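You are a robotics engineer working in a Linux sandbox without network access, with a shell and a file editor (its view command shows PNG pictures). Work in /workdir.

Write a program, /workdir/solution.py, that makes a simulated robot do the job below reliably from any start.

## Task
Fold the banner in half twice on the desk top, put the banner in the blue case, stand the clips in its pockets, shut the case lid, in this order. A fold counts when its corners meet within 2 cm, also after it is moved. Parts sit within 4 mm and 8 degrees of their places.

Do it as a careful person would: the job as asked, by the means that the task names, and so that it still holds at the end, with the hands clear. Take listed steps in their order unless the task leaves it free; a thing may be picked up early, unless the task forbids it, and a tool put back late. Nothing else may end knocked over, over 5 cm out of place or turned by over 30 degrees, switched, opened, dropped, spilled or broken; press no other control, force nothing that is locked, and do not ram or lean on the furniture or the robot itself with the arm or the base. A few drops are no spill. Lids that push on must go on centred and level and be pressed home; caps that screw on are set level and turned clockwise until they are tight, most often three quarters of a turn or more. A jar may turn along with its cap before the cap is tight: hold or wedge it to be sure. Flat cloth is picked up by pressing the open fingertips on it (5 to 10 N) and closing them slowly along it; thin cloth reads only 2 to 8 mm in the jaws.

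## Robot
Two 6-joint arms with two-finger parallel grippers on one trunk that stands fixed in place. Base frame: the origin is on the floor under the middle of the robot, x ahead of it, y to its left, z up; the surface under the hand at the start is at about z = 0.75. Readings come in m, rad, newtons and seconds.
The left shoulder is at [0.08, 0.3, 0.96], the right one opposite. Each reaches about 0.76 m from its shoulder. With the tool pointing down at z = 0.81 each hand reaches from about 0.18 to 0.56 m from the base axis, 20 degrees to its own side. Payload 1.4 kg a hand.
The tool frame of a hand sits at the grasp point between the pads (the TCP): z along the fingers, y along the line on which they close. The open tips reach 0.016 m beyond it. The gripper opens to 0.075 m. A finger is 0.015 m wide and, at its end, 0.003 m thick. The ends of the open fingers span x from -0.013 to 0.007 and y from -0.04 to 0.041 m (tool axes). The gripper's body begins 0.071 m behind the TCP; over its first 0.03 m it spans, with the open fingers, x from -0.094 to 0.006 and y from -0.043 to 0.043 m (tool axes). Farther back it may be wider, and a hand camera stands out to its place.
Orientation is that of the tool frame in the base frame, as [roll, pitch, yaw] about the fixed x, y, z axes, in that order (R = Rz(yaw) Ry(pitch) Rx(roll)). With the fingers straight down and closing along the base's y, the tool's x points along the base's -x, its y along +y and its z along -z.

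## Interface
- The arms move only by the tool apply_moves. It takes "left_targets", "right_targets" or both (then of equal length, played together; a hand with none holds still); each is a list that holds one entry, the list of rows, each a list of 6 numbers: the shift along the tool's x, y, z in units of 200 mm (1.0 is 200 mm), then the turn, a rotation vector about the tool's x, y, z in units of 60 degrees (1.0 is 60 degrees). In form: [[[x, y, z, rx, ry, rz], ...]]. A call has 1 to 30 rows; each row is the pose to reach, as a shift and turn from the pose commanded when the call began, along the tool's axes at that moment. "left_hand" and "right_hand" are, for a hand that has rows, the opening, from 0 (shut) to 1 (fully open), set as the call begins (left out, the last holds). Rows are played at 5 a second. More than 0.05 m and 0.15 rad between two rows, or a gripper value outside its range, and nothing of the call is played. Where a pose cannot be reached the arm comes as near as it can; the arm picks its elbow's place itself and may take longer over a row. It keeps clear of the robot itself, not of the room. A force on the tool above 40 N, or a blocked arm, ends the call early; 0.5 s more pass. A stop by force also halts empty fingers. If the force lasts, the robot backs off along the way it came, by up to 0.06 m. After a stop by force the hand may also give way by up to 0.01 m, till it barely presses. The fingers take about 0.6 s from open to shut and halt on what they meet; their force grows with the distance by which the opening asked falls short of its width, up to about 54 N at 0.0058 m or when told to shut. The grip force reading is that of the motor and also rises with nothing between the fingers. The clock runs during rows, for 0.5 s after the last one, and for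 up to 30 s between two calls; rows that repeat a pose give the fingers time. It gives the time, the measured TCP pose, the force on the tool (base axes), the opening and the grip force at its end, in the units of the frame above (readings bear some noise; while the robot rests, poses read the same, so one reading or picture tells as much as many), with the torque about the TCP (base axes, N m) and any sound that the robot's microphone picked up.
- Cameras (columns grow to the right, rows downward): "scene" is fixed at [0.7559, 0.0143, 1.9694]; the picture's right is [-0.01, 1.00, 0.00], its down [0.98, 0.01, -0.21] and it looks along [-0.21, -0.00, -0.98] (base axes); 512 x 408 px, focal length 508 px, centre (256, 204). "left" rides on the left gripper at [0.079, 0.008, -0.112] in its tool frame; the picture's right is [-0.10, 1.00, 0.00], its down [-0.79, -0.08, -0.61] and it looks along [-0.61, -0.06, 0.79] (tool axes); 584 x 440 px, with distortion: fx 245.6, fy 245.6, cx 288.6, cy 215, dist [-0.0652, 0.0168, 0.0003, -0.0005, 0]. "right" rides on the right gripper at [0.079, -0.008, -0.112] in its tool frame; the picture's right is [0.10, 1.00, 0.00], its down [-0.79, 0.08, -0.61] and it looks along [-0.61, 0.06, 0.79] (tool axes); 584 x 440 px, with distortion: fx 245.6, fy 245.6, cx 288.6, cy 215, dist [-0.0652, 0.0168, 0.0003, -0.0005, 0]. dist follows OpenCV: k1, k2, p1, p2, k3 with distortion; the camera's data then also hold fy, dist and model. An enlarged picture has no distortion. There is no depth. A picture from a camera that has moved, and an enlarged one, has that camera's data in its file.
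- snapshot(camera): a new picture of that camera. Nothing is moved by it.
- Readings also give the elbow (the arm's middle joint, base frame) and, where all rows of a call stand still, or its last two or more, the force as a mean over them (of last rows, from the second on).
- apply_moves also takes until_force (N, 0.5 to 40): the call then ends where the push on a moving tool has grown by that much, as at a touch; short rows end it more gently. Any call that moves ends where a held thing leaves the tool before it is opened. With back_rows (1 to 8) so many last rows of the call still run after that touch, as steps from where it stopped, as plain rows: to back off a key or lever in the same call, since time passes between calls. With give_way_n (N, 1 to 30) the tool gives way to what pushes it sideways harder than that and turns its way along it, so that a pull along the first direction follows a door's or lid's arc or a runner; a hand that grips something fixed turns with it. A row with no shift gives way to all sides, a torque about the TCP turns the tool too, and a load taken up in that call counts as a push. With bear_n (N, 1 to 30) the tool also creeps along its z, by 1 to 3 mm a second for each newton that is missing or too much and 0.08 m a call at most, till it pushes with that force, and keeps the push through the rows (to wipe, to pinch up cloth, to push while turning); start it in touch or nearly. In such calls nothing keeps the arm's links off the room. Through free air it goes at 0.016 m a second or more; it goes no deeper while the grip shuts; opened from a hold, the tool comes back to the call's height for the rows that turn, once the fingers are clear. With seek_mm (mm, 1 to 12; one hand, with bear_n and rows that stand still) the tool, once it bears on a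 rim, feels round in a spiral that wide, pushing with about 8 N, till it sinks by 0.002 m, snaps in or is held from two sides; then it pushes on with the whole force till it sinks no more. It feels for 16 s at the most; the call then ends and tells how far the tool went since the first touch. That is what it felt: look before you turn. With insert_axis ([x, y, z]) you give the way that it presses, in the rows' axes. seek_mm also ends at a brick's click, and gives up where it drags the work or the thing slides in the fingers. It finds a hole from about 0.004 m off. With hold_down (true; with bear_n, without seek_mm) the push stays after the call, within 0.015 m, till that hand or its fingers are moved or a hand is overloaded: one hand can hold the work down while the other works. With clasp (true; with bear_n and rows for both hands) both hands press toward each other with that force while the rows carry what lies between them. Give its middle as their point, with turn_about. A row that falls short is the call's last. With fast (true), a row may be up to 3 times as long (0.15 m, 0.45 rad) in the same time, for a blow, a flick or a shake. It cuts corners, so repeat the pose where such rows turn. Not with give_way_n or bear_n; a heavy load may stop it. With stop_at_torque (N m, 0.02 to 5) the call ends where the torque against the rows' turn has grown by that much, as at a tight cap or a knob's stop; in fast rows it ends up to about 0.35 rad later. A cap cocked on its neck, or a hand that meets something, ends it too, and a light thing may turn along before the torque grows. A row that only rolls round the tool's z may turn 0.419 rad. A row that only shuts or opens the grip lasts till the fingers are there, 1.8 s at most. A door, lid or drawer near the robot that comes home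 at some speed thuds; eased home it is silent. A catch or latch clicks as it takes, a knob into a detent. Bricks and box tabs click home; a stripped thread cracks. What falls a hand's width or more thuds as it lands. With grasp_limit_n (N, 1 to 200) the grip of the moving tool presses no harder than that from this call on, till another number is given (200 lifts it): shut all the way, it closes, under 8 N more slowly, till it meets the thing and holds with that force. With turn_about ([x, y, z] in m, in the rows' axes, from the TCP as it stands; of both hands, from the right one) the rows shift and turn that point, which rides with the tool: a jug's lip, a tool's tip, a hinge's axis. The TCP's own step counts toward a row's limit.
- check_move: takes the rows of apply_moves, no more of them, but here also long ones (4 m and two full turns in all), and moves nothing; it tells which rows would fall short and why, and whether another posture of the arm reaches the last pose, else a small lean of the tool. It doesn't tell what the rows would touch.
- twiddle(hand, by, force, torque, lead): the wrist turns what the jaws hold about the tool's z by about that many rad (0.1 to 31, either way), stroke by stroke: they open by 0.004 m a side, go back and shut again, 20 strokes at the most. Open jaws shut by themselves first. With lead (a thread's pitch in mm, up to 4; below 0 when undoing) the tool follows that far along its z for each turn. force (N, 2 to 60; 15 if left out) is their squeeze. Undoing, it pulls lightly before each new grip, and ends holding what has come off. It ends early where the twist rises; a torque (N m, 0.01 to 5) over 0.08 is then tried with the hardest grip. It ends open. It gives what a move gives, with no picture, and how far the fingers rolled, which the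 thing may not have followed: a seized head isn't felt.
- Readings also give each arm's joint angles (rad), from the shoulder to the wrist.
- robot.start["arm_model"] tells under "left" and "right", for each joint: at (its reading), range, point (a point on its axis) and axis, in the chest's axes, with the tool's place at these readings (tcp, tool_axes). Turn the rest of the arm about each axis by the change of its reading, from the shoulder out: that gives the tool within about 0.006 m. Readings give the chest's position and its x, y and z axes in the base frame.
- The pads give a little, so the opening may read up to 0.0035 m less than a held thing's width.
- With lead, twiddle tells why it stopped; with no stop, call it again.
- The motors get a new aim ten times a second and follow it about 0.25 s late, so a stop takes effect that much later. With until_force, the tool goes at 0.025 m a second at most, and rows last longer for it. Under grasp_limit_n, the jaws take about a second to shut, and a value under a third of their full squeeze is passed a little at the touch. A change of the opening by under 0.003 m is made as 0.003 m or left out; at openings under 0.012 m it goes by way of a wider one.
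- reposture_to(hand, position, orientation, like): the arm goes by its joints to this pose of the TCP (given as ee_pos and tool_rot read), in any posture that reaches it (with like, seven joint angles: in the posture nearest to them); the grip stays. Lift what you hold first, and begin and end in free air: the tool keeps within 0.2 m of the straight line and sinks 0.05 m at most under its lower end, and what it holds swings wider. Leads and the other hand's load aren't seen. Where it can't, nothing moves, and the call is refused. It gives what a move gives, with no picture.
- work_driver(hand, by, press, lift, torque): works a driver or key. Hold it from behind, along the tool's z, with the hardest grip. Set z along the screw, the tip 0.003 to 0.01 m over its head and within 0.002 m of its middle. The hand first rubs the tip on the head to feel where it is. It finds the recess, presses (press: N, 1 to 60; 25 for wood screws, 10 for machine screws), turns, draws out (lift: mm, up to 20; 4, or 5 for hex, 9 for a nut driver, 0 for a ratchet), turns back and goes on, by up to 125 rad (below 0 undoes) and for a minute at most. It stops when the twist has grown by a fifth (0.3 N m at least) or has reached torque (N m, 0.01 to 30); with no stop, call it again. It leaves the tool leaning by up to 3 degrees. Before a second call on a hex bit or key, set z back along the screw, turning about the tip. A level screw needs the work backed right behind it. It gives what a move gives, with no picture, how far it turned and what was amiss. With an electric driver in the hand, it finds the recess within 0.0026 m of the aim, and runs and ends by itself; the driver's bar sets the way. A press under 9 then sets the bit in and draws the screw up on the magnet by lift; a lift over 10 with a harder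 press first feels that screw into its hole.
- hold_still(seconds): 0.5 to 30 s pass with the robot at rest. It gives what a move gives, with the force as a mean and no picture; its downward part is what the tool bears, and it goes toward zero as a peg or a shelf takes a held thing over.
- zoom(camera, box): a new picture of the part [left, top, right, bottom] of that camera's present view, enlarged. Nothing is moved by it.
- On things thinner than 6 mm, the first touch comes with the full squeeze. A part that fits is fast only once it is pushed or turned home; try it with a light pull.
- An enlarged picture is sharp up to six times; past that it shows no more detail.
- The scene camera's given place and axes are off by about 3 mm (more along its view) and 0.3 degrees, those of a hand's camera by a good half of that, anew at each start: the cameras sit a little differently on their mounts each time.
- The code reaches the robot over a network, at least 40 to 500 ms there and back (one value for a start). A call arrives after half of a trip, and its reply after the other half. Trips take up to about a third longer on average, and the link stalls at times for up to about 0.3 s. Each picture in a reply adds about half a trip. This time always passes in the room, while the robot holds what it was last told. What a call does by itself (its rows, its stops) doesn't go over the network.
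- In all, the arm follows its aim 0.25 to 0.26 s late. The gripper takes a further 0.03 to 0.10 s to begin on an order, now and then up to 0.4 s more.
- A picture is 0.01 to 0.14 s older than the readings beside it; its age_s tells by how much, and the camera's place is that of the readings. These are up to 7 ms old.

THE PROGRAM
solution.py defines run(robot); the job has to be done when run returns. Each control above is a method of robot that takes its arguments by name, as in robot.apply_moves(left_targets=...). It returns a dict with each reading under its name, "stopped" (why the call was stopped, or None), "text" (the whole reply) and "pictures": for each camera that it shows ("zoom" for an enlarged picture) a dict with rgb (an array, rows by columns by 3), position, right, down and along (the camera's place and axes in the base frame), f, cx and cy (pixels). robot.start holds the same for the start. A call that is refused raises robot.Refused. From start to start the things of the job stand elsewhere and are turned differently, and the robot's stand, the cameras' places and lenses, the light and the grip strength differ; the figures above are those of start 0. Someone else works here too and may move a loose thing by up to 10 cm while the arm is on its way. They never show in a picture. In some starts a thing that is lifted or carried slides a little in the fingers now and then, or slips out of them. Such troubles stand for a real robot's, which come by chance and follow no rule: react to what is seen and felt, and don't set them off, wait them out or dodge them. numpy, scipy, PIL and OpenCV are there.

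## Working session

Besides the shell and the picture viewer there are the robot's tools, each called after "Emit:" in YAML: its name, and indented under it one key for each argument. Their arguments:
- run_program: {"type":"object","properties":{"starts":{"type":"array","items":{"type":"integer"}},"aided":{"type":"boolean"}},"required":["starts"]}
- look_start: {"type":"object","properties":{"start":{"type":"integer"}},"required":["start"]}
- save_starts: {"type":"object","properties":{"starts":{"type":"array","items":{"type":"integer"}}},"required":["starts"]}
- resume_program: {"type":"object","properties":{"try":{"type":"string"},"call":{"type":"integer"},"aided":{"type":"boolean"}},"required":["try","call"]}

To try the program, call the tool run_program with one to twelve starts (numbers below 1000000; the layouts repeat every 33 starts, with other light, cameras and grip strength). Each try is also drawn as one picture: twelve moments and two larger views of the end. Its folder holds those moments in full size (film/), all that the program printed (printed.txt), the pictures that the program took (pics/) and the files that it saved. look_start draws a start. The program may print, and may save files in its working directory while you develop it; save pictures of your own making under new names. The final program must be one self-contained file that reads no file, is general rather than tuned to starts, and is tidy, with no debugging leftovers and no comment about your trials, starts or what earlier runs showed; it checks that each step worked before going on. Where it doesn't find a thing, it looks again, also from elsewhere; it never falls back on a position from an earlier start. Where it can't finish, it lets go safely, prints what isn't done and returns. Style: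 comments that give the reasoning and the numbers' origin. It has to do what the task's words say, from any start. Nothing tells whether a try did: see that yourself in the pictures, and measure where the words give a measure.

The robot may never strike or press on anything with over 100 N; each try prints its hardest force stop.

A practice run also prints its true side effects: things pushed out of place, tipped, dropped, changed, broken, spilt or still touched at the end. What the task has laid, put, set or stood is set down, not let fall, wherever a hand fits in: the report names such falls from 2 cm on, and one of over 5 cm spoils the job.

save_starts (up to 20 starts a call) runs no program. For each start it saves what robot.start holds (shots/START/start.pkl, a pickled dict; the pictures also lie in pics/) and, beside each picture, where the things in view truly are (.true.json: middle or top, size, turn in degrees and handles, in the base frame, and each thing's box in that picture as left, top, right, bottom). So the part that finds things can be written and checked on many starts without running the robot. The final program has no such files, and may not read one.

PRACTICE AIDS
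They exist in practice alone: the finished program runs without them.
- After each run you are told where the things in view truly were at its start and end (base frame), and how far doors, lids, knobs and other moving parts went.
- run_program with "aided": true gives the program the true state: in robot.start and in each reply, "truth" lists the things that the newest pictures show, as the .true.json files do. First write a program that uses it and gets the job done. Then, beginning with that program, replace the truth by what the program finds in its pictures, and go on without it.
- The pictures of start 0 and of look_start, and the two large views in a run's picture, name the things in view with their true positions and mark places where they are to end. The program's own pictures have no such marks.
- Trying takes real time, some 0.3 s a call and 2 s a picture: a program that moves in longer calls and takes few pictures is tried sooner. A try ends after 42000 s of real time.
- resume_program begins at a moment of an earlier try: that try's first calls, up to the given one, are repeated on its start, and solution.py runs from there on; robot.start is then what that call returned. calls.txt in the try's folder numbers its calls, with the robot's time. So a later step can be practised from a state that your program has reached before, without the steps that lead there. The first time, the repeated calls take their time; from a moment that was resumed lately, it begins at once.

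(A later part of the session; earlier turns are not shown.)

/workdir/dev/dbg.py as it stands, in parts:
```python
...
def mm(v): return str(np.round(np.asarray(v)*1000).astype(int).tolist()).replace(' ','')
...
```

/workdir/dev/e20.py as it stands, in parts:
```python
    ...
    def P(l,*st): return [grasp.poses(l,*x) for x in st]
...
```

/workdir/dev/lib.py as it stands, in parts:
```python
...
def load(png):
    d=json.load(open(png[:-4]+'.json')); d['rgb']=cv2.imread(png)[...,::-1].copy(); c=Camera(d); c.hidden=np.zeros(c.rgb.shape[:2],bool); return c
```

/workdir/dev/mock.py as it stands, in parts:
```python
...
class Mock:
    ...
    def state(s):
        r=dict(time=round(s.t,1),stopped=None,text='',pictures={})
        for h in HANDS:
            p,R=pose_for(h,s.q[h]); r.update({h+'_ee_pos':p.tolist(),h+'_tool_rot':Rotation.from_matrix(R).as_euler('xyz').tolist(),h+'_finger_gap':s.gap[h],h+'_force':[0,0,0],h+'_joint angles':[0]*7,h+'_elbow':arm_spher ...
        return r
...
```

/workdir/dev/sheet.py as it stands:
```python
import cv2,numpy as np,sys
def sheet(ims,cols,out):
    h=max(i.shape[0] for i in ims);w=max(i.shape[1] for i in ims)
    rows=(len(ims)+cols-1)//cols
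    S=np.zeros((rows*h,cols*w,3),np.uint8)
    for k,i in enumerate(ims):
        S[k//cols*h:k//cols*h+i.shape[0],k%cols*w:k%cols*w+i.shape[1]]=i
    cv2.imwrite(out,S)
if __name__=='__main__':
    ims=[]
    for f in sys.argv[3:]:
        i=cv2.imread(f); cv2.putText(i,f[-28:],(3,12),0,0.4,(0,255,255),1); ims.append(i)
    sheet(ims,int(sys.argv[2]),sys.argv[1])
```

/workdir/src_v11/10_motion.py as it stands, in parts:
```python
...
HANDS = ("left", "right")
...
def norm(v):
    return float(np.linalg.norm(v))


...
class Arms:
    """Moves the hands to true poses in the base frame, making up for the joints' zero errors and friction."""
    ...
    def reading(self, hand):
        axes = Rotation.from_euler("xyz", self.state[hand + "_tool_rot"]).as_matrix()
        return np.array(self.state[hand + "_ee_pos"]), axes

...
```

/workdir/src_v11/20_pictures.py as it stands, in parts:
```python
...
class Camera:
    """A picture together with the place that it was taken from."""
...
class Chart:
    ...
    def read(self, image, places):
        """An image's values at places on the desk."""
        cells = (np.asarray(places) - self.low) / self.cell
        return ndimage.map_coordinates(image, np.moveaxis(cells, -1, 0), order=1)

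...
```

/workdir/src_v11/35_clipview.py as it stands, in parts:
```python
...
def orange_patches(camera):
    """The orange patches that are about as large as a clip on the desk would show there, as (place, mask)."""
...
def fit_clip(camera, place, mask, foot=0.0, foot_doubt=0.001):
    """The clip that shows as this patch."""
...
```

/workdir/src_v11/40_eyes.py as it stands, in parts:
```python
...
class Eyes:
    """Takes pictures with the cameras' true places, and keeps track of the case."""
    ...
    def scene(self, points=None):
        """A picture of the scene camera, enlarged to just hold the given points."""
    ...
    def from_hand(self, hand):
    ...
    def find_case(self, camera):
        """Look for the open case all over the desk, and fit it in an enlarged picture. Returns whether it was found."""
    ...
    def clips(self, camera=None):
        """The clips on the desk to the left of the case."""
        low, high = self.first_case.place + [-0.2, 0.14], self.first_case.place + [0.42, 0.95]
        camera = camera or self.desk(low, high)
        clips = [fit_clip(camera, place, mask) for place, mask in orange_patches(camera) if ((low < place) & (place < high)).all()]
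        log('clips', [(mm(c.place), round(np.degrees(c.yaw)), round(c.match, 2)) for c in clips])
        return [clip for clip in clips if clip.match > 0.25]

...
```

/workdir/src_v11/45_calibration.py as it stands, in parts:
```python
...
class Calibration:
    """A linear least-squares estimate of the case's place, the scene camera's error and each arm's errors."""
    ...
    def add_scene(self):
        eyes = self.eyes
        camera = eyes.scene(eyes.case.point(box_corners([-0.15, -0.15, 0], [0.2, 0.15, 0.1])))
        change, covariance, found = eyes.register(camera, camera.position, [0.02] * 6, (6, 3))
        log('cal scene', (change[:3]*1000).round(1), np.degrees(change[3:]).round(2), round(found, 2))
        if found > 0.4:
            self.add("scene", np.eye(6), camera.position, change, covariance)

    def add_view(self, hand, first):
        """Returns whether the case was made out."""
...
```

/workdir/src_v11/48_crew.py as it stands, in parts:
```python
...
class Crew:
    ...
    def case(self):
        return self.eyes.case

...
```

```bash
cd /workdir; cat dev/dbg.py dev/e26.py dev/b.sh dev/p.sh dev/lib.py; ls runs | tail -20; ls runs/046_start11 | head -80
```

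```text
_job=run
import time as _time, pickle as _pickle
_T0=_time.time()
_A=[None]
def log(*x):
    t=_A[0].state['time'] if _A[0] else 0
    with open('log.txt','a') as f: print(f"[{t}|{_time.time()-_T0:.0f}]",*x,file=f)
def thing(r,name): return [t for t in r.get('truth',[]) if t['name']==name]
def show(a,tag,hands=HANDS):
    _A[0]=a
    for h in hands:
        p,R=a.pose(h)
        log(tag,h[0],p.round(3),'err',np.round((p-a.aim[h][0])*1000).astype(int),np.round(np.degrees(turn_between(a.aim[h][1],R))).astype(int),'F',a.state[h+'_force'],'gap',a.gap(h),(a.state['stopped'] or '')[:90])
def mm(v): return str(np.round(np.asarray(v)*1000).astype(int).tolist()).replace(' ','')
def corners(r):
    t=thing(r,'banner')
    return np.array(t[0]['own_corners']) if t else None
def ban(r,tag=''):
    t=thing(r,'banner')
    if t:
        C=np.array(t[0]['own_corners'])
        log('  ban',tag,mm(C-[0,0,.75]),t[0].get('lies_open'),mm(t[0]['top_z']-.75),mm([norm(C[i]-C[(i+1)%4]) for i in range(4)])); return C
def hung(s,tag,hand='left'):
    s.eyes.robot.snapshot(camera='scene'); C=corners(s.eyes.robot.last)
    if C is not None and tag in('single','taut'): log('  ',tag,[mm(np.linalg.norm(C-fingertips(s.arms.pose(h)),axis=1)/10) for h in ([hand] if tag=='single' else HANDS)])
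    elif C is not None: log('  ',tag,mm((C-s.arms.pose(hand)[0])/10),mm([norm(C[i]-C[(i+1)%4]) for i in range(4)]))
def proj0(c,p):
    d=np.array(p)-c['position']; z=d@c['along']
    return np.array([c['cx']+c['f']*(d@c['right'])/z,c['cy']+c['f']*(d@c['down'])/z])
def zoom_at(robot,c,p,half):
    u=proj0(c,p); r=half*c['f']/((np.array(p)-c['position'])@c['along'])
    box=[max(0,int(u[0]-r)),max(0,int(u[1]-r)),min(512,int(u[0]+r)),min(408,int(u[1]+r))]
    return robot.zoom(camera='scene',box=box)
def lean(hand,p,yaw=None,tmin=0.0,room=0.2):
    o=outward(hand,p)
    for t in np.arange(tmin,1.5,0.05):
        R=tool(o if yaw is None else yaw,t,o)
        if joint_room(hand,np.array(p),R)>room: return np.array(p),R
    log('unreachable',hand,p); return np.array(p),tool(o if yaw is None else yaw,0.6,o)
import re as _re
CAP=[400]
class TimeUp(BaseException): pass
class Spy:
    "keeps the truth of the last picture"
    def __init__(s,r): s.r=r; s.start=r.start; s.last=r.start; s.Refused=r.Refused; s.n=0; s.t=0; s.ex=''
    def __getattr__(s,k):
        f=getattr(s.r,k)
        def g(*a,**kw):
            out=f(*a,**kw); s.n+=1
            s.t=out.get('time',getattr(s,'t',0))
            if out.get('pictures'): s.last=out
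            for t in out.get('truth') or []:
                if t['name']=='blue case':
                    c=np.array([*t['centre'][:2],t['yaw']*.002]); o=vars(s).setdefault('c0',c)
                    if norm(c-o)>.004: s.c0=c; log('CASE MOVED',mm(c[:2]-o[:2]),round((c[2]-o[2])/.002))
            if out.get('stopped'): log('STOP',out['stopped'].split(';')[0].replace('stopped in ','').replace('the force on the tool passed its limit at','FORCE')[:70],*([] if 'left the tool' in out['stopped'] else [(out[h+'_ee_pos'],out[h+'_force'],np.round(out[h+'_joint angles'],2).tolist(),len(kw.get(h+'_targets',[[]])[0]),np.round(kw.get(h+'_targets',[[[0]]])[0][-1],2).tolist()) for h in HANDS if h+' hand' in out['stopped']]))
            if k not in('snapshot','zoom'):
                ex=[l for l in out.get('text','').splitlines() if l.strip() and not _re.match(r'(time|left_|right_|chest|stopped)',l) and 'stopped in row' not in l and 'joints allow' not in l and 'stops so far' not in l]
                if ex and ' '.join(ex)!=getattr(s,'ex',''): s.ex=' '.join(ex); log('TEXT',s.n,s.ex[:330])
            if s.t>CAP[0]: raise TimeUp()
            return out
        return g
def run(robot):
    import traceback
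    try: main(Spy(robot))
    except TimeUp: log('TIME UP')
    except Exception: log(traceback.format_exc()[-900:])
_N=[0]
def save_view(v,label=''):
    im=np.ascontiguousarray(v.camera.sample(v.camera.rgb,v.chart.points)[...,::-1])
    px=lambda p:tuple(int(round(x)) for x in ((p-v.chart.low)/v.chart.cell)[::-1])
    if v.found:
        for p in v.line[::3]: cv2.circle(im,px(p),0,(0,255,0),-1)
        for t in v.tips:
            col=(0,255,255)
            for e in t.edges: cv2.line(im,px(t.place),px(t.place+e*0.02),col,1)
            cv2.putText(im,f'{np.degrees(t.angle):.0f}',px(t.place-0.016*t.inward),0,0.6,col,2)
    cv2.putText(im,label+f' A={v.area:.3f}',(3,im.shape[0]-8),0,0.7,(255,255,255),2)
    _N[0]+=1; cv2.imwrite(f'view{_N[0]:02d}.jpg',im)
CK={}
def checkpoint(tag,a,e,extra=None):
    A={k:v for k,v in vars(a).items() if k!='robot'}; A['state']={k:v for k,v in a.state.items() if k not in('pictures','truth')}
    E={k:v for k,v in vars(e).items() if k not in('robot','arms','overview','case','first_case')}
    ov=dict(vars(e.overview)); ov['rgb']=e.overview.rgb.shape
    _pickle.dump(dict(n=a.robot.n,A=A,E=E,ov=ov,case=vars(e.case),first=vars(e.first_case),extra=extra,t=a.robot.t),open(f'ck_{tag}.pkl','wb'))
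    log('checkpoint',tag,a.robot.n)
def restore(robot):
    import base64
    cks=[_pickle.loads(base64.b64decode(v)) for v in CK.values()]
    c=min(cks,key=lambda c:abs(c['t']-robot.start['time'])); log('restored',c['n'],c['t'],robot.start['time'])
    def mk(cls,d): o=cls.__new__(cls); vars(o).update(d); return o
    a=mk(Arms,c['A']); a.robot=robot; e=mk(Eyes,c['E']); e.robot,e.arms=robot,a
    e.overview=mk(Camera,c['ov']); e.overview.rgb=np.zeros(c['ov']['rgb'],np.uint8); e.case=mk(Case,c['case']); e.first_case=mk(Case,c['first'])
    robot.n=c['n']; _A[0]=a; robot.extra=c['extra']
    return a,e
def begin(robot):
    if CK and robot.start.get('time',1)>0: return restore(robot)
    a=Arms(robot); _A[0]=a; e=Eyes(robot,a)
    a.follow({k:[(a.aim[k][0]+[0,0,0.04],a.aim[k][1]),PARKED[k]] for k in HANDS},speed=0.4)
    Crew(a,e).locate_case(); calibrate(e); checkpoint('cal',a,e)
    return a,e
def start_no():
    import os,re
    return os.getcwd()
def which(robot):
    "layout number from the truth"
    b=thing(robot.start,'banner')[0]['own_corners'][0]
    return min(LAYOUTS,key=lambda k:norm(np.array(LAYOUTS[k])-b))
def tclips(robot): log('  true',[(t['centre'],t['yaw'],t['tilt']) for t in robot.last.get('truth',[]) if 'clip' in t['name'] or t['name']=='blue case'])
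LAYOUTS={0: [0.41, 0.13, 0.774], 1: [0.371, 0.095, 0.752], 2: [0.264, 0.204, 0.766], 3: [0.355, 0.111, 0.76], 4: [0.384, 0.037, 0.776], 5: [0.43, -0.028, 0.779], 6: [0.461, 0.215, 0.751], 7: [0.455, 0.172, 0.764], 8: [0.339, 0.218, 0.768], 9: [0.455, 0.103, 0.768], 10: [0.451, 0.269, 0.766], 11: [0.374, 0.198, 0.764], 12: [0.416, 0.285, 0.763], 13: [0.463, 0.358, 0.768], 14: [0.434, 0.213, 0.751], 15: [0.409, 0.361, 0.765], 16: [0.43, -0.039, 0.76], 17: [0.359, 0.042, 0.765], 18: [0.434, 0.183, 0.754], 19: [0.412, 0.157, 0.77], 20: [0.351, 0.272, 0.754], 21: [0.394, 0.184, 0.766], 22: [0.449, 0.252, 0.764], 23: [0.359, 0.181, 0.765], 24: [0.354, 0.311, 0.776], 25: [0.341, 0.253, 0.765], 26: [0.44, 0.336, 0.768], 27: [0.438, 0.376, 0.759], 28: [0.355, 0.179, 0.762], 29: [0.404, -0.034, 0.76], 30: [0.4, 0.203, 0.773], 31: [0.424, 0.162, 0.751], 32: [0.388, 0.235, 0.758]}
def dbg_view(v,s): save_view(v); ban(s.eyes.robot.last)
def dbg_hung(s,*a): hung(s,*a)
_V={}
def dbg_near(v,hand): _V[hand]=v
def dbg_corner(ex,c,hand):
    v=_V[hand]
    log('  corner',hand[0],'exp',mm(ex.place),'got',c and (mm(c.place-ex.place),mm(c.missing)))
    im=np.ascontiguousarray(v.camera.sample(v.camera.rgb,v.chart.points)[...,::-1])
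    px=lambda p:tuple(int(round(x)) for x in ((p-v.chart.low)/v.chart.cell)[::-1])
    if v.found:
        for p in v.line[v.seen][::3]: cv2.circle(im,px(p),0,(0,255,0),-1)
    cv2.circle(im,px(ex.place),2,(255,255,0),-1)
    if c: cv2.circle(im,px(c.place),2,(0,0,255),-1)
    _N[0]+=1; cv2.imwrite(f'corner{_N[0]:02d}.jpg',im)
def dbg_pinch(s,ps,tag):
    a=s.arms
    for p in ps:
        q,R=a.pose(p.hand); t=fingertips((q,R))-fingertips(p.pose(0))
        p.note=(getattr(p,'note','') if tag!='press' else '')+f" {tag} {1000*t[:2]@p.closing:.0f},{1000*t[:2]@across(p.closing):.0f},{1000*t[2]:.0f}"
        if tag=='up': log('pinch',p.hand[0],mm(p.tip.place),f'ang {np.degrees(p.tip.angle):.0f} yaw {np.degrees(p.yaw):.0f} tilt {p.tilt:.1f} askew {np.degrees(np.arccos(min(1,p.closing@p.tip.inward))):.0f}',p.note,'gap',a.gap(p.hand))
        if tag=='up': s.eyes.robot.snapshot(camera=p.hand)
def inlane(C,lane): return mm([[*lane.local(c[:2]-lane.origin),c[2]-.75] for c in C])
def dbg_release(s,tag,lane,places):
    a=s.arms
    if tag in('down','open','pinched'):
        for h in HANDS:
            if stride(a.aim[h],PARKED[h])>.01: s.eyes.robot.snapshot(camera=h)
    C=corners(s.eyes.robot.last)
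    if tag=='down': log('  tips',[(inlane([fingertips(a.pose(h))],lane),places and mm(lane.local(fingertips(a.pose(h))[:2]-places[h])),round(np.degrees(yaw_of(a.pose(h)[1])-lane.slant)),round(float(np.arccos(-a.pose(h)[1][2,2])),2)) for h in HANDS])
    if C is not None: log('  ',tag,inlane(C,lane))
def truth_now(s):
    s.eyes.robot.snapshot(camera='scene'); return corners(s.eyes.robot.last)
def dbg_halves(s,tag,lane):
    C=truth_now(s)
    if C is None: return
    m=(fingertips(s.arms.pose('left'))+fingertips(s.arms.pose('right')))/2
    log('  ',tag,mm([[*lane.local((c-m)[:2]),(c-m)[2]] for c in C]),'span',mm(s.span()))
def dbg_single(s,hand,lane):
    C=truth_now(s); s.eyes.robot.snapshot(camera=hand)
    if C is None: return
    m=fingertips(s.arms.pose(hand)); log('   hung1',mm([[*lane.local((c-m)[:2]),(c-m)[2]] for c in C]),'gap',s.arms.gap(hand))
def dbg_fold(s,n,lane):
    C=corners(s.eyes.robot.last)
    if C is None: return True
    if n==1:
        i=np.argsort(C[:,:2]@lane.left); e=[]
        for k in (i[2:],i[:2]):
            k=k[np.argsort(C[k,2])]; e.append(C[k[1]]-C[k[0]])
        worst=max(map(norm,e)); log('FOLD1 true',mm(worst),'top-bottom l,r',[mm([*lane.local(x[:2]),x[2]]) for x in e],inlane(C,lane))
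    else:
        worst=max(norm(p-q) for p in C for q in C); log('FOLD%d true'%n,mm(worst),inlane(C,lane))
    checkpoint(f'fold{n}',s.arms,s.eyes,(lane.origin,lane.slant))
    s.worst=worst
    if n<3:
        save_view(lane.view,f"{s.arms.state['time']:.0f} F{n} {1000*worst:.0f}")
        for k in ([0,1] if n==1 else [int(lane.near[1].place[0]<lane.near[0].place[0])]): shot2(s.eyes,lane.near[k],f'{s.arms.state["time"]:.0f} F{n} {1000*worst:.0f}')
    return worst<(.06 if n==1 else .09)
def dbg_pocket(s,pocket):
    T=s.eyes.robot.last.get('truth',[]); c=[t for t in T if t['name']=='blue case']
    cl=[t for t in T if 'clip' in t['name']]
    if cl:
        q=s.arms.pose('right')[0]; t=min(cl,key=lambda t:norm(np.array(t['centre'])-q))
        o=np.array(c[0]['centre'][:2]) if c else s.case.place
        log('    true',mm(np.array(t['centre'])-[o[0]+POCKET_X,o[1]+pocket,.769]),t['yaw'],t['tilt'],c and (c[0]['centre'][:2],c[0]['yaw']),'F',s.arms.state['right_force'])
def dbg_steps(s,pocket,steps):
    if not getattr(s,'stepwise',False): yield steps; return
    for part in (steps[:2],steps[2:3],steps[3:4],steps[4:]):
        yield part
        if part[-1] is not steps[-1]: s.eyes.robot.snapshot(camera='right'); dbg_pocket(s,pocket)
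def dbg_lid(s,tag,shift):
    s.eyes.robot.snapshot(camera='right'); a=s.arms
    log('lid',tag,'shift',mm(shift),'err',mm(a.pose('right')[0]-a.aim['right'][0]),'gap',a.gap('right'),a.state['right_force'],[(t['name'],t.get('now'),t.get('centre')) for t in s.eyes.robot.last.get('truth',[]) if t['name'] in('case lid','blue case')])
def dbg_seated(s,pocket):
    cam=s.eyes.from_hand('right'); case=s.eyes.case_from('right',cam); dbg_pocket(s,pocket)
    if case: seated_in(cam,*case,pocket)
_K=[0]
def shot(e,hand,p,r,tag):
    "zoomed picture round p with the true corners drawn in"
    robot=e.robot
    if hand=='scene':
        cam=e.scene(box_corners(np.array(p)-[r,r,0],np.array(p)+[r,r,0.01]))
    else:
        a=e.arms; c0=e.from_hand(hand); u=np.clip(c0.pixels(np.array(p)),r,[584-r,440-r])
        cam=Camera(robot.zoom(camera=hand,box=[int(u[0]-r),int(u[1]-r),int(u[0]+r),int(u[1]+r)])['pictures']['zoom'])
        (ra,rx),(pt,ax)=a.reading(hand),a.pose(hand)
        cam=cam.moved(np.append(pt-ra,turn_between(rx,ax)),ra); cam=cam.moved((e.mount_error[hand].reshape(2,3)@ax.T).ravel(),pt)
    im=np.clip(cam.rgb[...,::-1]*1.4,0,255).astype(np.uint8).copy(); C=ban(robot.last,tag)
    for c in ([] if C is None else C):
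        u,v=(tuple(int(x) for x in np.clip(cam.pixels(q),-999,1999)) for q in (c,at(c,0))); cv2.circle(im,u,3,(0,0,255),-1); cv2.line(im,u,v,(0,255,0),1)
    cv2.putText(im,tag,(3,22),0,.7,(0,255,255),2); _K[0]+=1; cv2.imwrite(f'shot{_K[0]:02d}.jpg',im); return C
def shot2(e,t,tag):
    global log
    keep,log=log,lambda *x:None
    try: shot(e,'scene',at(t.place+0.025*t.inward,0),0.06,tag)
    finally: log=keep
def dbg_view(v,s): save_view(v,f"{s.arms.state['time']:.0f}")
def dbg_sheet(s,sheet):
    C=corners(s.eyes.robot.last)
    if C is None or sheet.view.area<.06: return
    i=np.argsort(C[:,:2]@sheet.ahead); out=[]
    for k in (i[:2],i[2:]):
        for j in k[np.argsort(-C[k,:2]@sheet.left)]: out.append(f'{j}:'+mm([*sheet.local(C[j,:2]-sheet.origin),C[j,2]-.75]))
    log('  TRUE',' '.join(out))
def dbg_enough(s,sheet,turns): return turns>=getattr(s,'enough',9) and s.is_open(sheet)
def dbg_keel(s,tag,strip):
    o=strip.point(0.1); cam=s.eyes.scene(box_corners(at(o,0)-[.17,.25,0],at(o,0)+[.17,.25,.01])); C=corners(s.eyes.robot.last)
    _K[0]+=1; im=np.clip(cam.rgb[...,::-1]*1.3,0,255).astype(np.uint8).copy(); cv2.putText(im,tag,(3,22),0,.7,(0,255,255),2); cv2.imwrite(f'shot{_K[0]:02d}.jpg',im)
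    if C is not None: log('  keel',tag,inlane(C,strip),[s.arms.gap(h) for h in HANDS])
def dbg_hover(s,hand):
    s.eyes.robot.snapshot(camera=hand)

def dbg_fold(s,n,lane,*size):
    if not lane: log('FOLD%d not laid'%n); return
    C=corners(s.eyes.robot.last); worst=-.001; neat=size and lane.is_neat(*size)
    if C is not None and n==1:
        i=np.argsort(C[:,:2]@lane.left); e=[]
        for k in (i[2:],i[:2]):
            k=k[np.argsort(C[k,2])]; e.append(C[k[1]]-C[k[0]])
        worst=max(map(norm,e)); log('FOLD1 true',mm(worst),neat,'top-bottom l,r',[mm([*lane.local(x[:2]),x[2]]) for x in e],inlane(C,lane))
    elif C is not None:
        worst=max(norm(p-q) for p in C for q in C); log('FOLD%d true'%n,mm(worst),neat,inlane(C,lane))
    checkpoint(f'fold{n}_{s.arms.robot.n}',s.arms,s.eyes,(lane.origin,lane.slant))
    if n<3: save_view(lane.view,f"{s.arms.state['time']:.0f} F{n} {1000*worst:.0f}")

def dbg_print(p): return [round(float(p.view.printed(p,(a,a+.04),(-.06,.06))),2) for a in (0,.04,.08,.12,.16)]
_ai=Arms.__init__
def _ai2(s,r): _A[0]=None; _ai(s,r); _A[0]=s
Arms.__init__=_ai2
_f1=Folder.fold_once
def _f2(s,k): checkpoint(f'flat_{s.arms.robot.n}',s.arms,s.eyes); return _f1(s,k)
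Folder.fold_once=_f2
_sc=ClipHands.stand_clips
def _sc2(s): checkpoint('stowed',s.arms,s.eyes); _sc(s); checkpoint('clips',s.arms,s.eyes)
ClipHands.stand_clips=_sc2


def dbg_slide(s,ps):
    for p in ps:
        if p.scoop and len(ps)==1 and p.tip.angle>3:
            t=fingertips(s.arms.pose(p.hand))-fingertips(p.pose(0)); p.note+=f" {1000*(t[:2]@p.closing+s.arms.gap(p.hand)/2-p.opening/2):.0f}"
def dbg_spread(s,tag,lane):
    C=corners(s.eyes.robot.last)
    if C is not None: log('  ',tag,mm(max(norm(p-q) for p in C for q in C)),inlane(C,lane))

_tr=Folder.take_ridge
def _tr2(s,k):
    r=_tr(s,k); dbg_keel(s,k.hand,k.ridge); return r
Folder.take_ridge=_tr2

def dbg_stowed(s):
    c=s.case; shot(s.eyes,'scene',c.point([-.03,.085,.006]),.05,'stowed')
def main(robot):
    CAP[0]=800
    _job(robot)
#!/bin/bash
cd /workdir; cat src/*.py dev/dbg.py dev/$1.py > solution.py; python3 -m py_compile solution.py && echo built
#!/bin/bash
# p.sh RUN start from to [width]
awk -F'[][|]' -v a=$3 -v b=$4 '$2>=a && $2<=b' /workdir/runs/$1_start$2/log.txt | grep -v -E "clips \[|checkpoint|\] case " | sed 's/|[0-9]*\]/]/; s/np.float64//g' | cut -c1-${5:-190}
import glob,json,pickle,os,sys
exec(''.join(open(f).read() for f in sorted(glob.glob('/workdir/src/*.py')))+open('/workdir/dev/dbg.py').read())
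np.set_printoptions(precision=4,suppress=True,linewidth=200)
def log(*x): print(*x)
def load(png):
    d=json.load(open(png[:-4]+'.json')); d['rgb']=cv2.imread(png)[...,::-1].copy(); c=Camera(d); c.hidden=np.zeros(c.rgb.shape[:2],bool); return c
038_start7
039_start7
040_start7
041_start7
042_start7
043_start7
044_start7
045_start7
046_start0
046_start1
046_start11
046_start13
046_start16
046_start2
046_start22
046_start24
046_start26
046_start4
046_start5
046_start6
calls.txt
film
film.png
log.txt
pics
printed.txt
solution.py
view01.jpg
view02.jpg
view03.jpg
view04.jpg
view05.jpg
view06.jpg
view07.jpg
view08.jpg
view09.jpg
view10.jpg
view11.jpg
view12.jpg
view13.jpg
view14.jpg
view15.jpg
view16.jpg
view17.jpg
view18.jpg
view19.jpg
view20.jpg
view21.jpg
view22.jpg
view23.jpg
view24.jpg
view25.jpg
```

```bash
cd /workdir; for s in 11 4 22 26 5 13; do echo == $s; grep -E "\] (cal|case|sight)" runs/046_start$s/log.txt | head -16 | cut -c1-120; done; ls runs/046_start11/pics | head -40; cat runs/046_start11/pics/$(ls runs/046_start11/pics | grep json | sed -n 8p)
```

```text
== 11
[1.8|7] case [391,-262] [ -0.3 104.6] 0.82
[1.8|8] cal scene [-5.8  8.5  3.7] [-0.34 -0.3   0.01] 0.83
[4.2|15] cal right [ 6.9 -1.2  6.3] [ 0.29  1.75 -3.04] 0.81
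[6.6|22] cal right [6.4 0.5 0.6] [0.34 0.36 0.33] 0.76
[9.5|31] cal right [ 7.7 -3.8  3. ] [-0.01 -0.06 -0.4 ] 0.7
[14.6|46] cal left [ 33.6 -13.8  75. ] [13.89 15.83  4.08] 0.45
[14.6|46] cal left [12.6 16.5 -7.1] [5.12 2.94 1.21] 0.83
[16.5|53] cal left [ 1.2 -9.3  4.3] [ 1.04  0.81 -0.3 ] 0.77
[18.3|60] cal left [ 3.6 -1.3 -1.3] [ 0.1   0.21 -0.6 ] 0.55
[23.6|78] sight l [-21,14] 162 foot 1 1.0
[25.7|84] sight l [-1,0] 163 foot 2 0.99
[39.0|127] sight l [-14,19] 11 foot -6 0.99
[41.1|133] sight l [-1,-2] 10 foot -5 0.99
[55.3|176] sight l [-15,23] 11 foot -5 0.98
[57.4|183] sight l [11,-1] 11 foot 2 1.0
[71.7|219] sight l [-14,24] 11 foot -7 0.99
== 4
[1.8|9] case [489,-468] [-1.00e-01  1.05e+02] 0.91
[1.8|11] cal scene [-3.5 -0.7  3.5] [ 0.04 -0.14  0.03] 0.89
[4.5|18] cal right [ 2.8 -3.9  1.6] [ 0.13 -0.55  1.12] 0.84
[6.7|26] cal right [ 5.8 -0.8 -2.4] [ 0.29 -0.06  0.53] 0.81
[10.0|35] cal right [ 4.7 -3.1  1.5] [-0.16  0.1  -0.34] 0.8
[15.3|51] cal left [16.1 -5.7 56.3] [12.13 12.16  3.48] 0.43
[15.3|51] cal left [ 10.4  20.2 -16.8] [ 4.27  1.77 -0.25] 0.81
[17.3|58] cal left [-0.3 -2.2 -7.3] [ 1.17  1.43 -0.22] 0.77
[19.1|65] cal left [-22.9 -37.7 -31.7] [-0.04 -2.09  3.62] 0.29
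[26.2|86] sight l [-14,2] 75 foot -10 0.99
[43.5|149] sight l [-11,9] 8 foot -8 1.0
[59.1|199] sight l [-11,10] 59 foot -7 0.97
[418.2|3432] case [485,-463] [1.000e-01 1.051e+02] 0.92
== 22
[1.8|10] case [484,-214] [ -0.  104.9] 0.92
[1.8|12] cal scene [-4.7  4.2  9. ] [-0.04 -0.31  0.04] 0.95
[5.2|19] cal right [ 2.7 -2.9  3.9] [-0.58 -0.68  0.07] 0.81
[8.1|29] cal right [-0.2  0.7 -2. ] [ 0.02 -0.57  0.46] 0.74
[11.4|38] cal right [-0.4 -1.5 -1.4] [ 0.29 -0.01 -0.06] 0.67
[17.1|54] cal left [ 4.6  7.8 -1.6] [ 0.64  2.6  -1.42] 0.8
[19.1|61] cal left [ 2.5 -4.1  3.1] [ 0.2   0.06 -0.19] 0.79
[21.1|67] cal left [ 4.8 -0.7  5.8] [ 0.25 -0.09 -0.66] 0.66
[28.2|89] sight l [-3,4] 111 foot -4 1.0
[45.6|152] sight l [-6,12] 25 foot -3 0.98
[61.1|199] sight l [-2,8] 152 foot -3 1.0
[77.7|252] sight l [0,10] 155 foot -1 0.98
[653.4|5485] case [486,-217] [1.00e-01 1.05e+02] 0.93
== 26
[2.0|9] case [438,-220] [  0.  104.5] 0.78
[2.0|10] cal scene [-1.3 -1.9 12.4] [ 0.25 -0.04 -0.01] 0.8
[4.9|17] cal right [ 8.1 -9.5  1.2] [-2.21  0.38  0.31] 0.88
[7.5|26] cal right [ 1.9  1.  -0.6] [-0.46  0.12  0.42] 0.73
[10.7|34] cal right [ 4.8 -2.6  2.8] [ 0.83 -0.28 -0.03] 0.69
[16.1|50] cal left [-0.5 -3.3 -1.7] [0.34 2.98 5.08] 0.79
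[17.9|57] cal left [-2.2 -3.9  1. ] [-0.35 -0.41  0.5 ] 0.75
[19.7|64] cal left [-1.5 -1.7  4.7] [-0.09 -0.44  0.03] 0.6
[25.0|82] sight l [-8,9] 53 foot 1 1.0
[39.4|126] sight l [22,-68] 157 foot -5 1.0
[42.3|134] sight l [4,-1] 157 foot -2 1.0
[57.2|180] sight l [-6,9] 41 foot -1 0.99
[448.5|3451] case [435,-221] [ -0.3 105. ] 0.82
[582.2|4793] case [435,-221] [ -0.4 105. ] 0.81
[602.2|5052] case [435,-221] [ -0.3 105. ] 0.84
[602.2|5055] case [435,-221] [ -0.3 105. ] 0.83
== 5
[2.1|9] case [487,-462] [1.000e-01 1.051e+02] 0.89
[2.1|11] cal scene [21.5 -5.5  9.5] [ 0.3   1.07 -0.08] 0.87
[6.0|20] cal right [-3.   6.1  2. ] [2.34 1.49 0.64] 0.92
[8.8|28] cal right [ 3.7 -0.6 -0.7] [-0.2  -0.    0.46] 0.83
[12.6|39] cal right [ 3.2 -2.3 -1.1] [ 0.32  0.49 -0.13] 0.8
[18.4|56] cal left [-4.5 12.1 -4.1] [ 1.42 -0.2   0.44] 0.74
[20.8|65] cal left [-0.3 -0.2 -0.5] [-0.31 -0.44  0.02] 0.73
[23.3|73] cal left [ 1.8 -1.7  7.1] [-0.21 -0.26 -0.45] 0.62
[32.1|100] sight l [-2,3] 73 foot -1 0.99
[53.7|163] sight l [-1,3] 86 foot -1 0.99
[454.6|3236] case [477,-466] [ -0.2 105.4] 0.89
[607.7|4675] case [477,-466] [ -0.2 105.4] 0.89
[634.7|4945] case [477,-466] [ -0.2 105.5] 0.89
[634.7|4952] case [477,-466] [ -0.2 105.5] 0.89
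[641.4|4968] sight l [-2,3] 111 foot -3 0.99
[662.0|5034] sight r [-6,0] 28 foot 1 0.99
== 13
[1.9|12] case [427,-116] [-1.000e-01  1.053e+02] 0.94
[1.9|14] cal scene [ 0.6  6.8 -0.3] [-0.33  0.02 -0.14] 0.91
[6.2|23] cal right [-8.9 -3.4  4.3] [-0.49  0.33 -0.29] 0.93
[9.4|33] cal right [-0.5 -3.7 -1.4] [ 0.15 -0.96  0.47] 0.74
[12.9|42] cal right [-5.1 -1.1 -5.7] [0.19 0.06 0.16] 0.72
[19.3|62] cal left [-4.1 -1.6  5.5] [-1.16 -0.98  3.  ] 0.88
[21.6|70] cal left [ 1.  -0.4 -5. ] [-0.49 -0.46  0.35] 0.78
[23.9|77] cal left [2.4 6.7 4.4] [-0.59 -1.08 -0.06] 0.71
[30.9|99] sight l [5,1] -1 foot 3 1.0
[48.2|161] sight l [4,5] 62 foot 4 0.98
[414.9|3622] case [438,-120] [ -0.9 105.2] 0.91
[585.3|5259] case [438,-120] [ -1.  105.1] 0.9
[615.5|5516] case [438,-120] [ -0.9 105.1] 0.91
[615.5|5523] case [438,-120] [ -0.9 105.1] 0.91
[645.1|5827] case [438,-120] [ -0.9 105.1] 0.92
000_left.json
000_left.png
000_right.json
000_right.png
000_scene.json
000_scene.png
002_scene.json
002_scene.png
003_zoom.json
003_zoom.png
004_zoom.json
004_zoom.png
006_right.json
006_right.png
008_right.json
008_right.png
011_right.json
011_right.png
015_left.json
015_left.png
017_left.json
017_left.png
019_left.json
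019_left.png
022_zoom.json
022_zoom.png
023_zoom.json
023_zoom.png
025_left.json
025_left.png
027_left.json
027_left.png
038_zoom.json
038_zoom.png
039_zoom.json
039_zoom.png
042_left.json
042_left.png
044_left.json
044_left.png
{"position": [0.3432, -0.4918, 0.9682], "right": [-0.9922, 0.1134, -0.051], "down": [0.0226, 0.5678, 0.8228], "along": [0.1223, 0.8153, -0.566], "f": 245.6, "cx": 288.6, "cy": 215.0, "fy": 245.6, "dist": [-0.0652, 0.0168, 0.0003, -0.0005, 0], "model": "radial", "age_s": 0.024}
```

```bash
cd /workdir; cat > dev/c1.py <<'EOF'
exec(open('/workdir/dev/lib.py').read())
import types
class FakeRobot:
    def __init__(s,start): s.start=start
def setup(run,n):
    st=pickle.load(open(f'shots/{n}/start.pkl','rb'))
    r=FakeRobot(st); a=Arms(r); e=Eyes(r,a)
    mount={}
    for h in HANDS:
        c=Camera(st['pictures'][h]); p,R=a.reading(h); mount[h]=(R.T@(c.position-p),R.T@c.axes)
    def use(png,gap=0.0):
        d=json.load(open(png[:-4]+'.json')); d['rgb']=cv2.imread(png)[...,::-1].copy()
        h=png[:-4].split('_')[-1]
        if h in HANDS:
            c=Camera(d); R=c.axes@mount[h][1].T; U,_,V=np.linalg.svd(R); R=U@V; p=c.position-R@mount[h][0]
            a.state=dict(a.state); a.state[h+'_ee_pos']=p; a.state[h+'_tool_rot']=Rotation.from_matrix(R).as_euler('xyz'); a.state[h+'_finger_gap']=gap
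        r.snapshot=lambda camera:{'pictures':{camera:d}}
        r.zoom=lambda camera,box:{'pictures':{'zoom':d}}
        return h
    e._behind_arms=lambda cam,hands:np.zeros(cam.rgb.shape[:2],bool)
    return a,e,use,sorted(glob.glob(f'runs/{run}_start{n}/pics/*.png'))
def truth(n):
    T=json.load(open(f'shots/{n}/pics/000_scene.true.json')); return T if isinstance(T,list) else T['things']
if __name__=='__main__':
    n=int(sys.argv[1]); a,e,use,P=setup('046',n); print([os.path.basename(p)[:-4] for p in P[:24]]); print(truth(n))
    st=pickle.load(open(f'shots/{n}/start.pkl','rb')); print(st['pictures']['left']['position'], json.load(open(P[0][:-4]+'.json'))['position'])
EOF
python3 dev/c1.py 11; python3 dev/sheet.py v/a.png 3 runs/046_start11/pics/01[579]_left.png runs/046_start11/pics/025_left.png runs/046_start11/pics/042_left.png runs/046_start11/pics/002_scene.png
```

```text
['000_left', '000_right', '000_scene', '002_scene', '003_zoom', '004_zoom', '006_right', '008_right', '011_right', '015_left', '017_left', '019_left', '022_zoom', '023_zoom', '025_left', '027_left', '038_zoom', '039_zoom', '042_left', '044_left', '055_zoom', '056_zoom', '058_left', '061_left']
[{'name': 'banner', 'centre': [0.515, 0.154, 0.77], 'corners': [[0.374, 0.198, 0.764], [0.581, 0.076, 0.775], [0.656, 0.133, 0.767], [0.496, 0.245, 0.767]], 'top_z': 0.814, 'own_corners': [[0.374, 0.198, 0.764], [0.46, 0.148, 0.75], [0.581, 0.185, 0.751], [0.543, 0.134, 0.765]], 'lies_open': 0.23, 'box': [258, 252, 330, 357]}, {'name': 'desk top', 'top': [0.485, 0.06, 0.75], 'size': [0.94, 0.55], 'yaw': -90.0}, {'name': 'banner case', 'top': [0.416, -0.265, 0.754], 'size': [0.248, 0.187], 'yaw': -90.0}, {'name': 'orange banner clip', 'centre': [0.251, 0.35, 0.765], 'size': [0.04, 0.025, 0.03], 'yaw':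 163.0, 'tilt': 0, 'foot_top_z': [0.75, 0.78], 'box': [375, 208, 392, 226]}, {'name': 'orange banner clip', 'centre': [0.482, 0.289, 0.765], 'size': [0.04, 0.025, 0.03], 'yaw': -169.0, 'tilt': 0, 'foot_top_z': [0.75, 0.78], 'box': [341, 292, 354, 308]}, {'name': 'orange banner clip', 'centre': [0.567, 0.352, 0.765], 'size': [0.04, 0.025, 0.03], 'yaw': -169.0, 'tilt': 0, 'foot_top_z': [0.75, 0.78], 'box': [360, 330, 373, 347]}, {'name': 'orange banner clip', 'centre': [0.224, 0.464, 0.765], 'size': [0.04, 0.025, 0.03], 'yaw': 79.0, 'tilt': 0, 'foot_top_z': [0.75, 0.78], 'box': [417, 207, 437, 223]}, {'name': 'case lid', 'centre': [0.551, -0.265, 0.924], 'handles': [[0.586, -0.265, 1.056]], 'moves': 'turns', 'axis': [0.0, 1.0, 0.0], 'pivot': [0.516, -0.265, 0.796], 'now': 105.0, 'shut_open': [0.0, 105.0], 'box': [29, 263, 180, 313]}, {'name': 'blue case', 'centre': [0.385, -0.265, 0.772], 'size': [0.256, 0.256, 0.044], 'yaw': -90.0, 'tilt': 0, 'foot_top_z': [0.75, 0.794], 'box': [94, 167, 203, 280]}, {'name': 'sheet of paper', 'centre': [0.37, 0.872, 0.75], 'corners': [[0.257, 0.729, 0.75], [0.467, 0.718, 0.75], [0.483, 1.015, 0.75], [0.273, 1.026, 0.75]], 'top_z': 0.751, 'own_corners': [[0.483, 1.015, 0.75], [0.273, 1.026, 0.75], [0.257, 0.729, 0.75], [0.467, 0.718, 0.75]], 'lies_open': 1.0}, {'name': 'sheet of paper', 'centre': [0.455, 0.903, 0.751], 'corners': [[0.3, 0.997, 0.751], [0.314, 0.788, 0.751], [0.61, 0.809, 0.75], [0.596, 1.018, 0.75]], 'top_z': 0.751, 'own_corners': [[0.61, 0.809, 0.75], [0.596, 1.018, 0.75], [0.3, 0.997, 0.751], [0.314, 0.788, 0.751]], 'lies_open': 1.0}]
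[0.2212 0.5667 0.998 ] [0.2212, 0.5667, 0.998]
```

View /workdir/v/a.png

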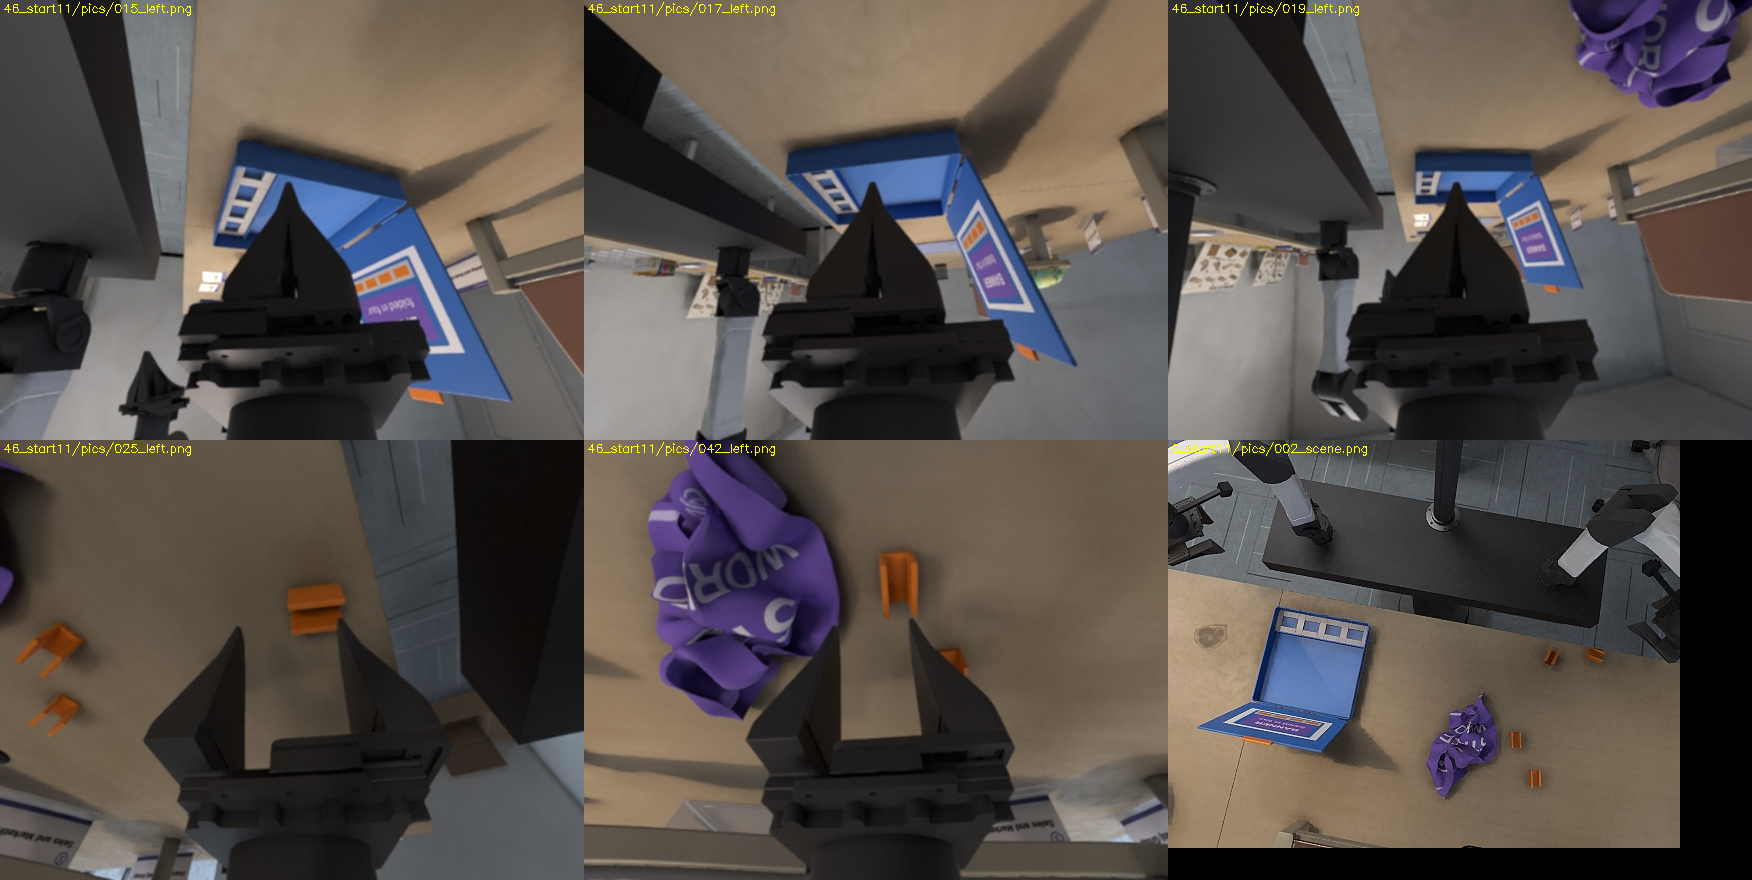

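```bash
cd /workdir; ls shots | tr '\n' ' '; cat > dev/c2.py <<'EOF'
exec(open('/workdir/dev/c1.py').read().split("if __name__")[0])
def log(*x): pass
for n in map(int,sys.argv[1:]):
    a,e,use,P=setup('046',n); T=truth(n); tc=np.array([t['centre'][:2] for t in T if 'clip' in t['name']]); case=[t for t in T if t['name']=='blue case'][0]['centre'][:2]
    use(P[3]); cam=e.scene(); use(P[4]); e.find_case(cam)
    use(P[5]); cal=Calibration(e); cal.add_scene()
    for k in range(6,12):
        h=use(P[k]); cal.add_view(h,k in(6,9))
    use(P[12]); cl=e.clips()
    near=lambda p:tc[np.argmin(np.linalg.norm(tc-p,axis=1))]
    print(n,'case',mm(e.case.place-case),'scene clips',[mm(c.place-near(c.place)) for c in cl],'scene err',mm(e.scene_error),'L',np.degrees(a.zero_error['left']).round(1),'R',np.degrees(a.zero_error['right']).round(1))
    for p in [p for p in P[13:26] if 'left' in p][:3]:
        use(p,0.05); cam=e.from_hand('left'); cs=[fit_clip(cam,*q) for q in orange_patches(cam)]
        print('   ',os.path.basename(p),[(mm(c.place-near(c.place))) for c in cs if c.match>.6])
EOF
python3 dev/c2.py 11 4 22 26 5 13 0 1 2 6 16 24
```

```text
0 1 10 11 12 13 14 15 16 17 18 19 2 20 21 22 23 24 25 26 27 28 29 3 30 31 32 4 5 6 7 8 9 11 case [-1,-1] scene clips ['[0,-2]', '[1,-2]', '[0,-2]', '[0,-3]'] scene err [-7,1,0,-4,0,1] L [ 1.3  2.  -1.5  4.7  0.5 -0.4] R [-0.7  0.7 -1.8  2.6  0.5  2.1]
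    025_left.png ['[-21,11]', '[-17,11]', '[-16,11]']
    027_left.png ['[-22,12]', '[-21,11]', '[-21,11]']
    042_left.png ['[-14,16]']
4 case [-1,2] scene clips ['[-4,2]', '[-3,2]', '[-3,2]', '[-2,3]'] scene err [-3,2,1,2,1,4] L [ 1.2  0.9  0.8  3.4 -0.2  1.1] R [ 0.1 -0.4  0.6 -0.4  0.6 -1.3]
    025_left.png ['[-18,6]', '[-16,6]']
    040_left.png ['[-15,11]', '[-15,10]', '[64,46]']
    055_left.png ['[-14,12]', '[-18,18]', '[64,54]']
22 case [1,-1] scene clips ['[-1,-3]', '[-1,-2]', '[-1,-3]', '[-2,-1]'] scene err [-1,2,4,-2,-2,2] L [ 1.2  0.7 -0.6  1.9 -2.3  1.6] R [ 0.2 -0.5  0.  -0.5 -0.5 -0.4]
    026_left.png ['[-4,1]', '[-1,0]', '[-3,1]']
    041_left.png ['[-7,9]', '[-7,9]']
    056_left.png ['[-3,6]']
26 case [0,-5] scene clips ['[2,-7]', '[3,-6]', '[3,-6]', '[3,-6]'] scene err [-2,2,7,0,-1,-5] L [ 0.1  0.9 -0.8  0.8  0.1 -5.2] R [-0.   0.1 -0.2  0.4 -2.  -0.5]
    026_left.png ['[-5,4]', '[-5,1]', '[-3,7]', '[-9,2]']
    040_left.png ['[-4,6]', '[-59,32]', '[-4,2]', '[71,12]']
    043_left.png ['[0,1]']
5 case [-8,-1] scene clips ['[-6,-3]', '[-6,-2]', '[-6,-1]', '[-5,-1]'] scene err [-2,-1,2,-1,6,-6] L [-0.2 -0.3  0.3  1.2  0.7  0.4] R [-0.7  0.1 -0.3  2.1  1.7 -0.9]
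    027_left.png ['[-7,2]']
    042_left.png ['[-7,2]', '[-7,0]']
    068_left.png []
13 case [2,-3] scene clips ['[7,-1]', '[6,-2]', '[6,-2]', '[6,-2]'] scene err [6,1,1,-2,-4,-5] L [-0.1 -0.8  0.1 -1.5  0.1 -2.6] R [-0.4 -0.1 -0.5  0.5 -0.1 -0.1]
    026_left.png ['[12,1]', '[11,-1]']
    041_left.png ['[10,3]', '[6,10]', '[10,15]']
    067_left.png []
0 case [0,-3] scene clips ['[2,-1]', '[2,-1]', '[2,-2]', '[2,-1]'] scene err [-2,1,1,-1,0,-3] L [-1.1  0.1 -0.2 -0.6  2.4 -2.4] R [-1.2  0.3 -1.2  1.4  3.  -3.7]
    026_left.png ['[6,2]', '[4,3]', '[6,3]']
    041_left.png ['[7,-2]', '[7,-1]']
    057_left.png ['[7,2]', '[6,8]']
1 case [1,-4] scene clips ['[0,-4]', '[0,-4]', '[1,-4]', '[0,-4]'] scene err [2,-2,2,-5,-3,0] L [-0.2 -0.5  0.2 -0.8 -0.5 -3. ] R [-0.4  0.3 -1.2  1.  -0.2 -0.1]
    025_left.png ['[6,-3]', '[7,-2]']
    040_left.png ['[6,-1]', '[4,4]']
    065_left.png ['[627,-2176]', '[620,-2328]', '[579,-2355]']
2 case [7,-5] scene clips ['[8,-5]', '[9,-5]', '[10,-6]', '[9,-5]'] scene err [3,1,3,-1,-4,-5] L [-0.2 -1.1  0.1 -3.2 -0.6 -4.8] R [-1.2 -0.  -0.7 -0.6  1.1 -1.2]
    026_left.png ['[16,-3]']
    052_left.png ['[11,-17]']
6 case [2,4] scene clips ['[-6,7]', '[-3,6]', '[-2,6]', '[-2,8]'] scene err [0,2,1,6,1,1] L [ 0.7  0.7 -0.7  2.1  0.4 -0.2] R [ 0.8 -0.7  0.2 -0.9  0.2  0.6]
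    026_left.png ['[-5,8]']
    041_left.png ['[-4,8]']
    067_left.png ['[-9,10]']
16 case [-18,-3] scene clips ['[-14,-2]', '[-13,-4]', '[-12,-3]', '[-13,-5]'] scene err [-9,-3,-2,-3,4,-11] L [-1.2 -1.1  1.9 -0.4  0.   0. ] R [ 0.1  1.3 -0.6  5.5  0.1 -1.8]
    026_left.png ['[-5,3]', '[-8,6]']
    041_left.png ['[-8,-3]', '[-9,-6]', '[31,61]']
    067_left.png []
24 case [9,2] scene clips ['[7,2]', '[4,3]', '[7,3]', '[6,6]'] scene err [4,5,4,-4,-4,-1] L [ 0.6  0.1 -0.6 -1.  -0.1  1.7] R [-0.3  0.3 -1.3 -0.8  1.1  1.7]
    026_left.png ['[5,6]']
    040_left.png ['[5,7]']
    055_left.png ['[3,8]', '[5,7]']
```

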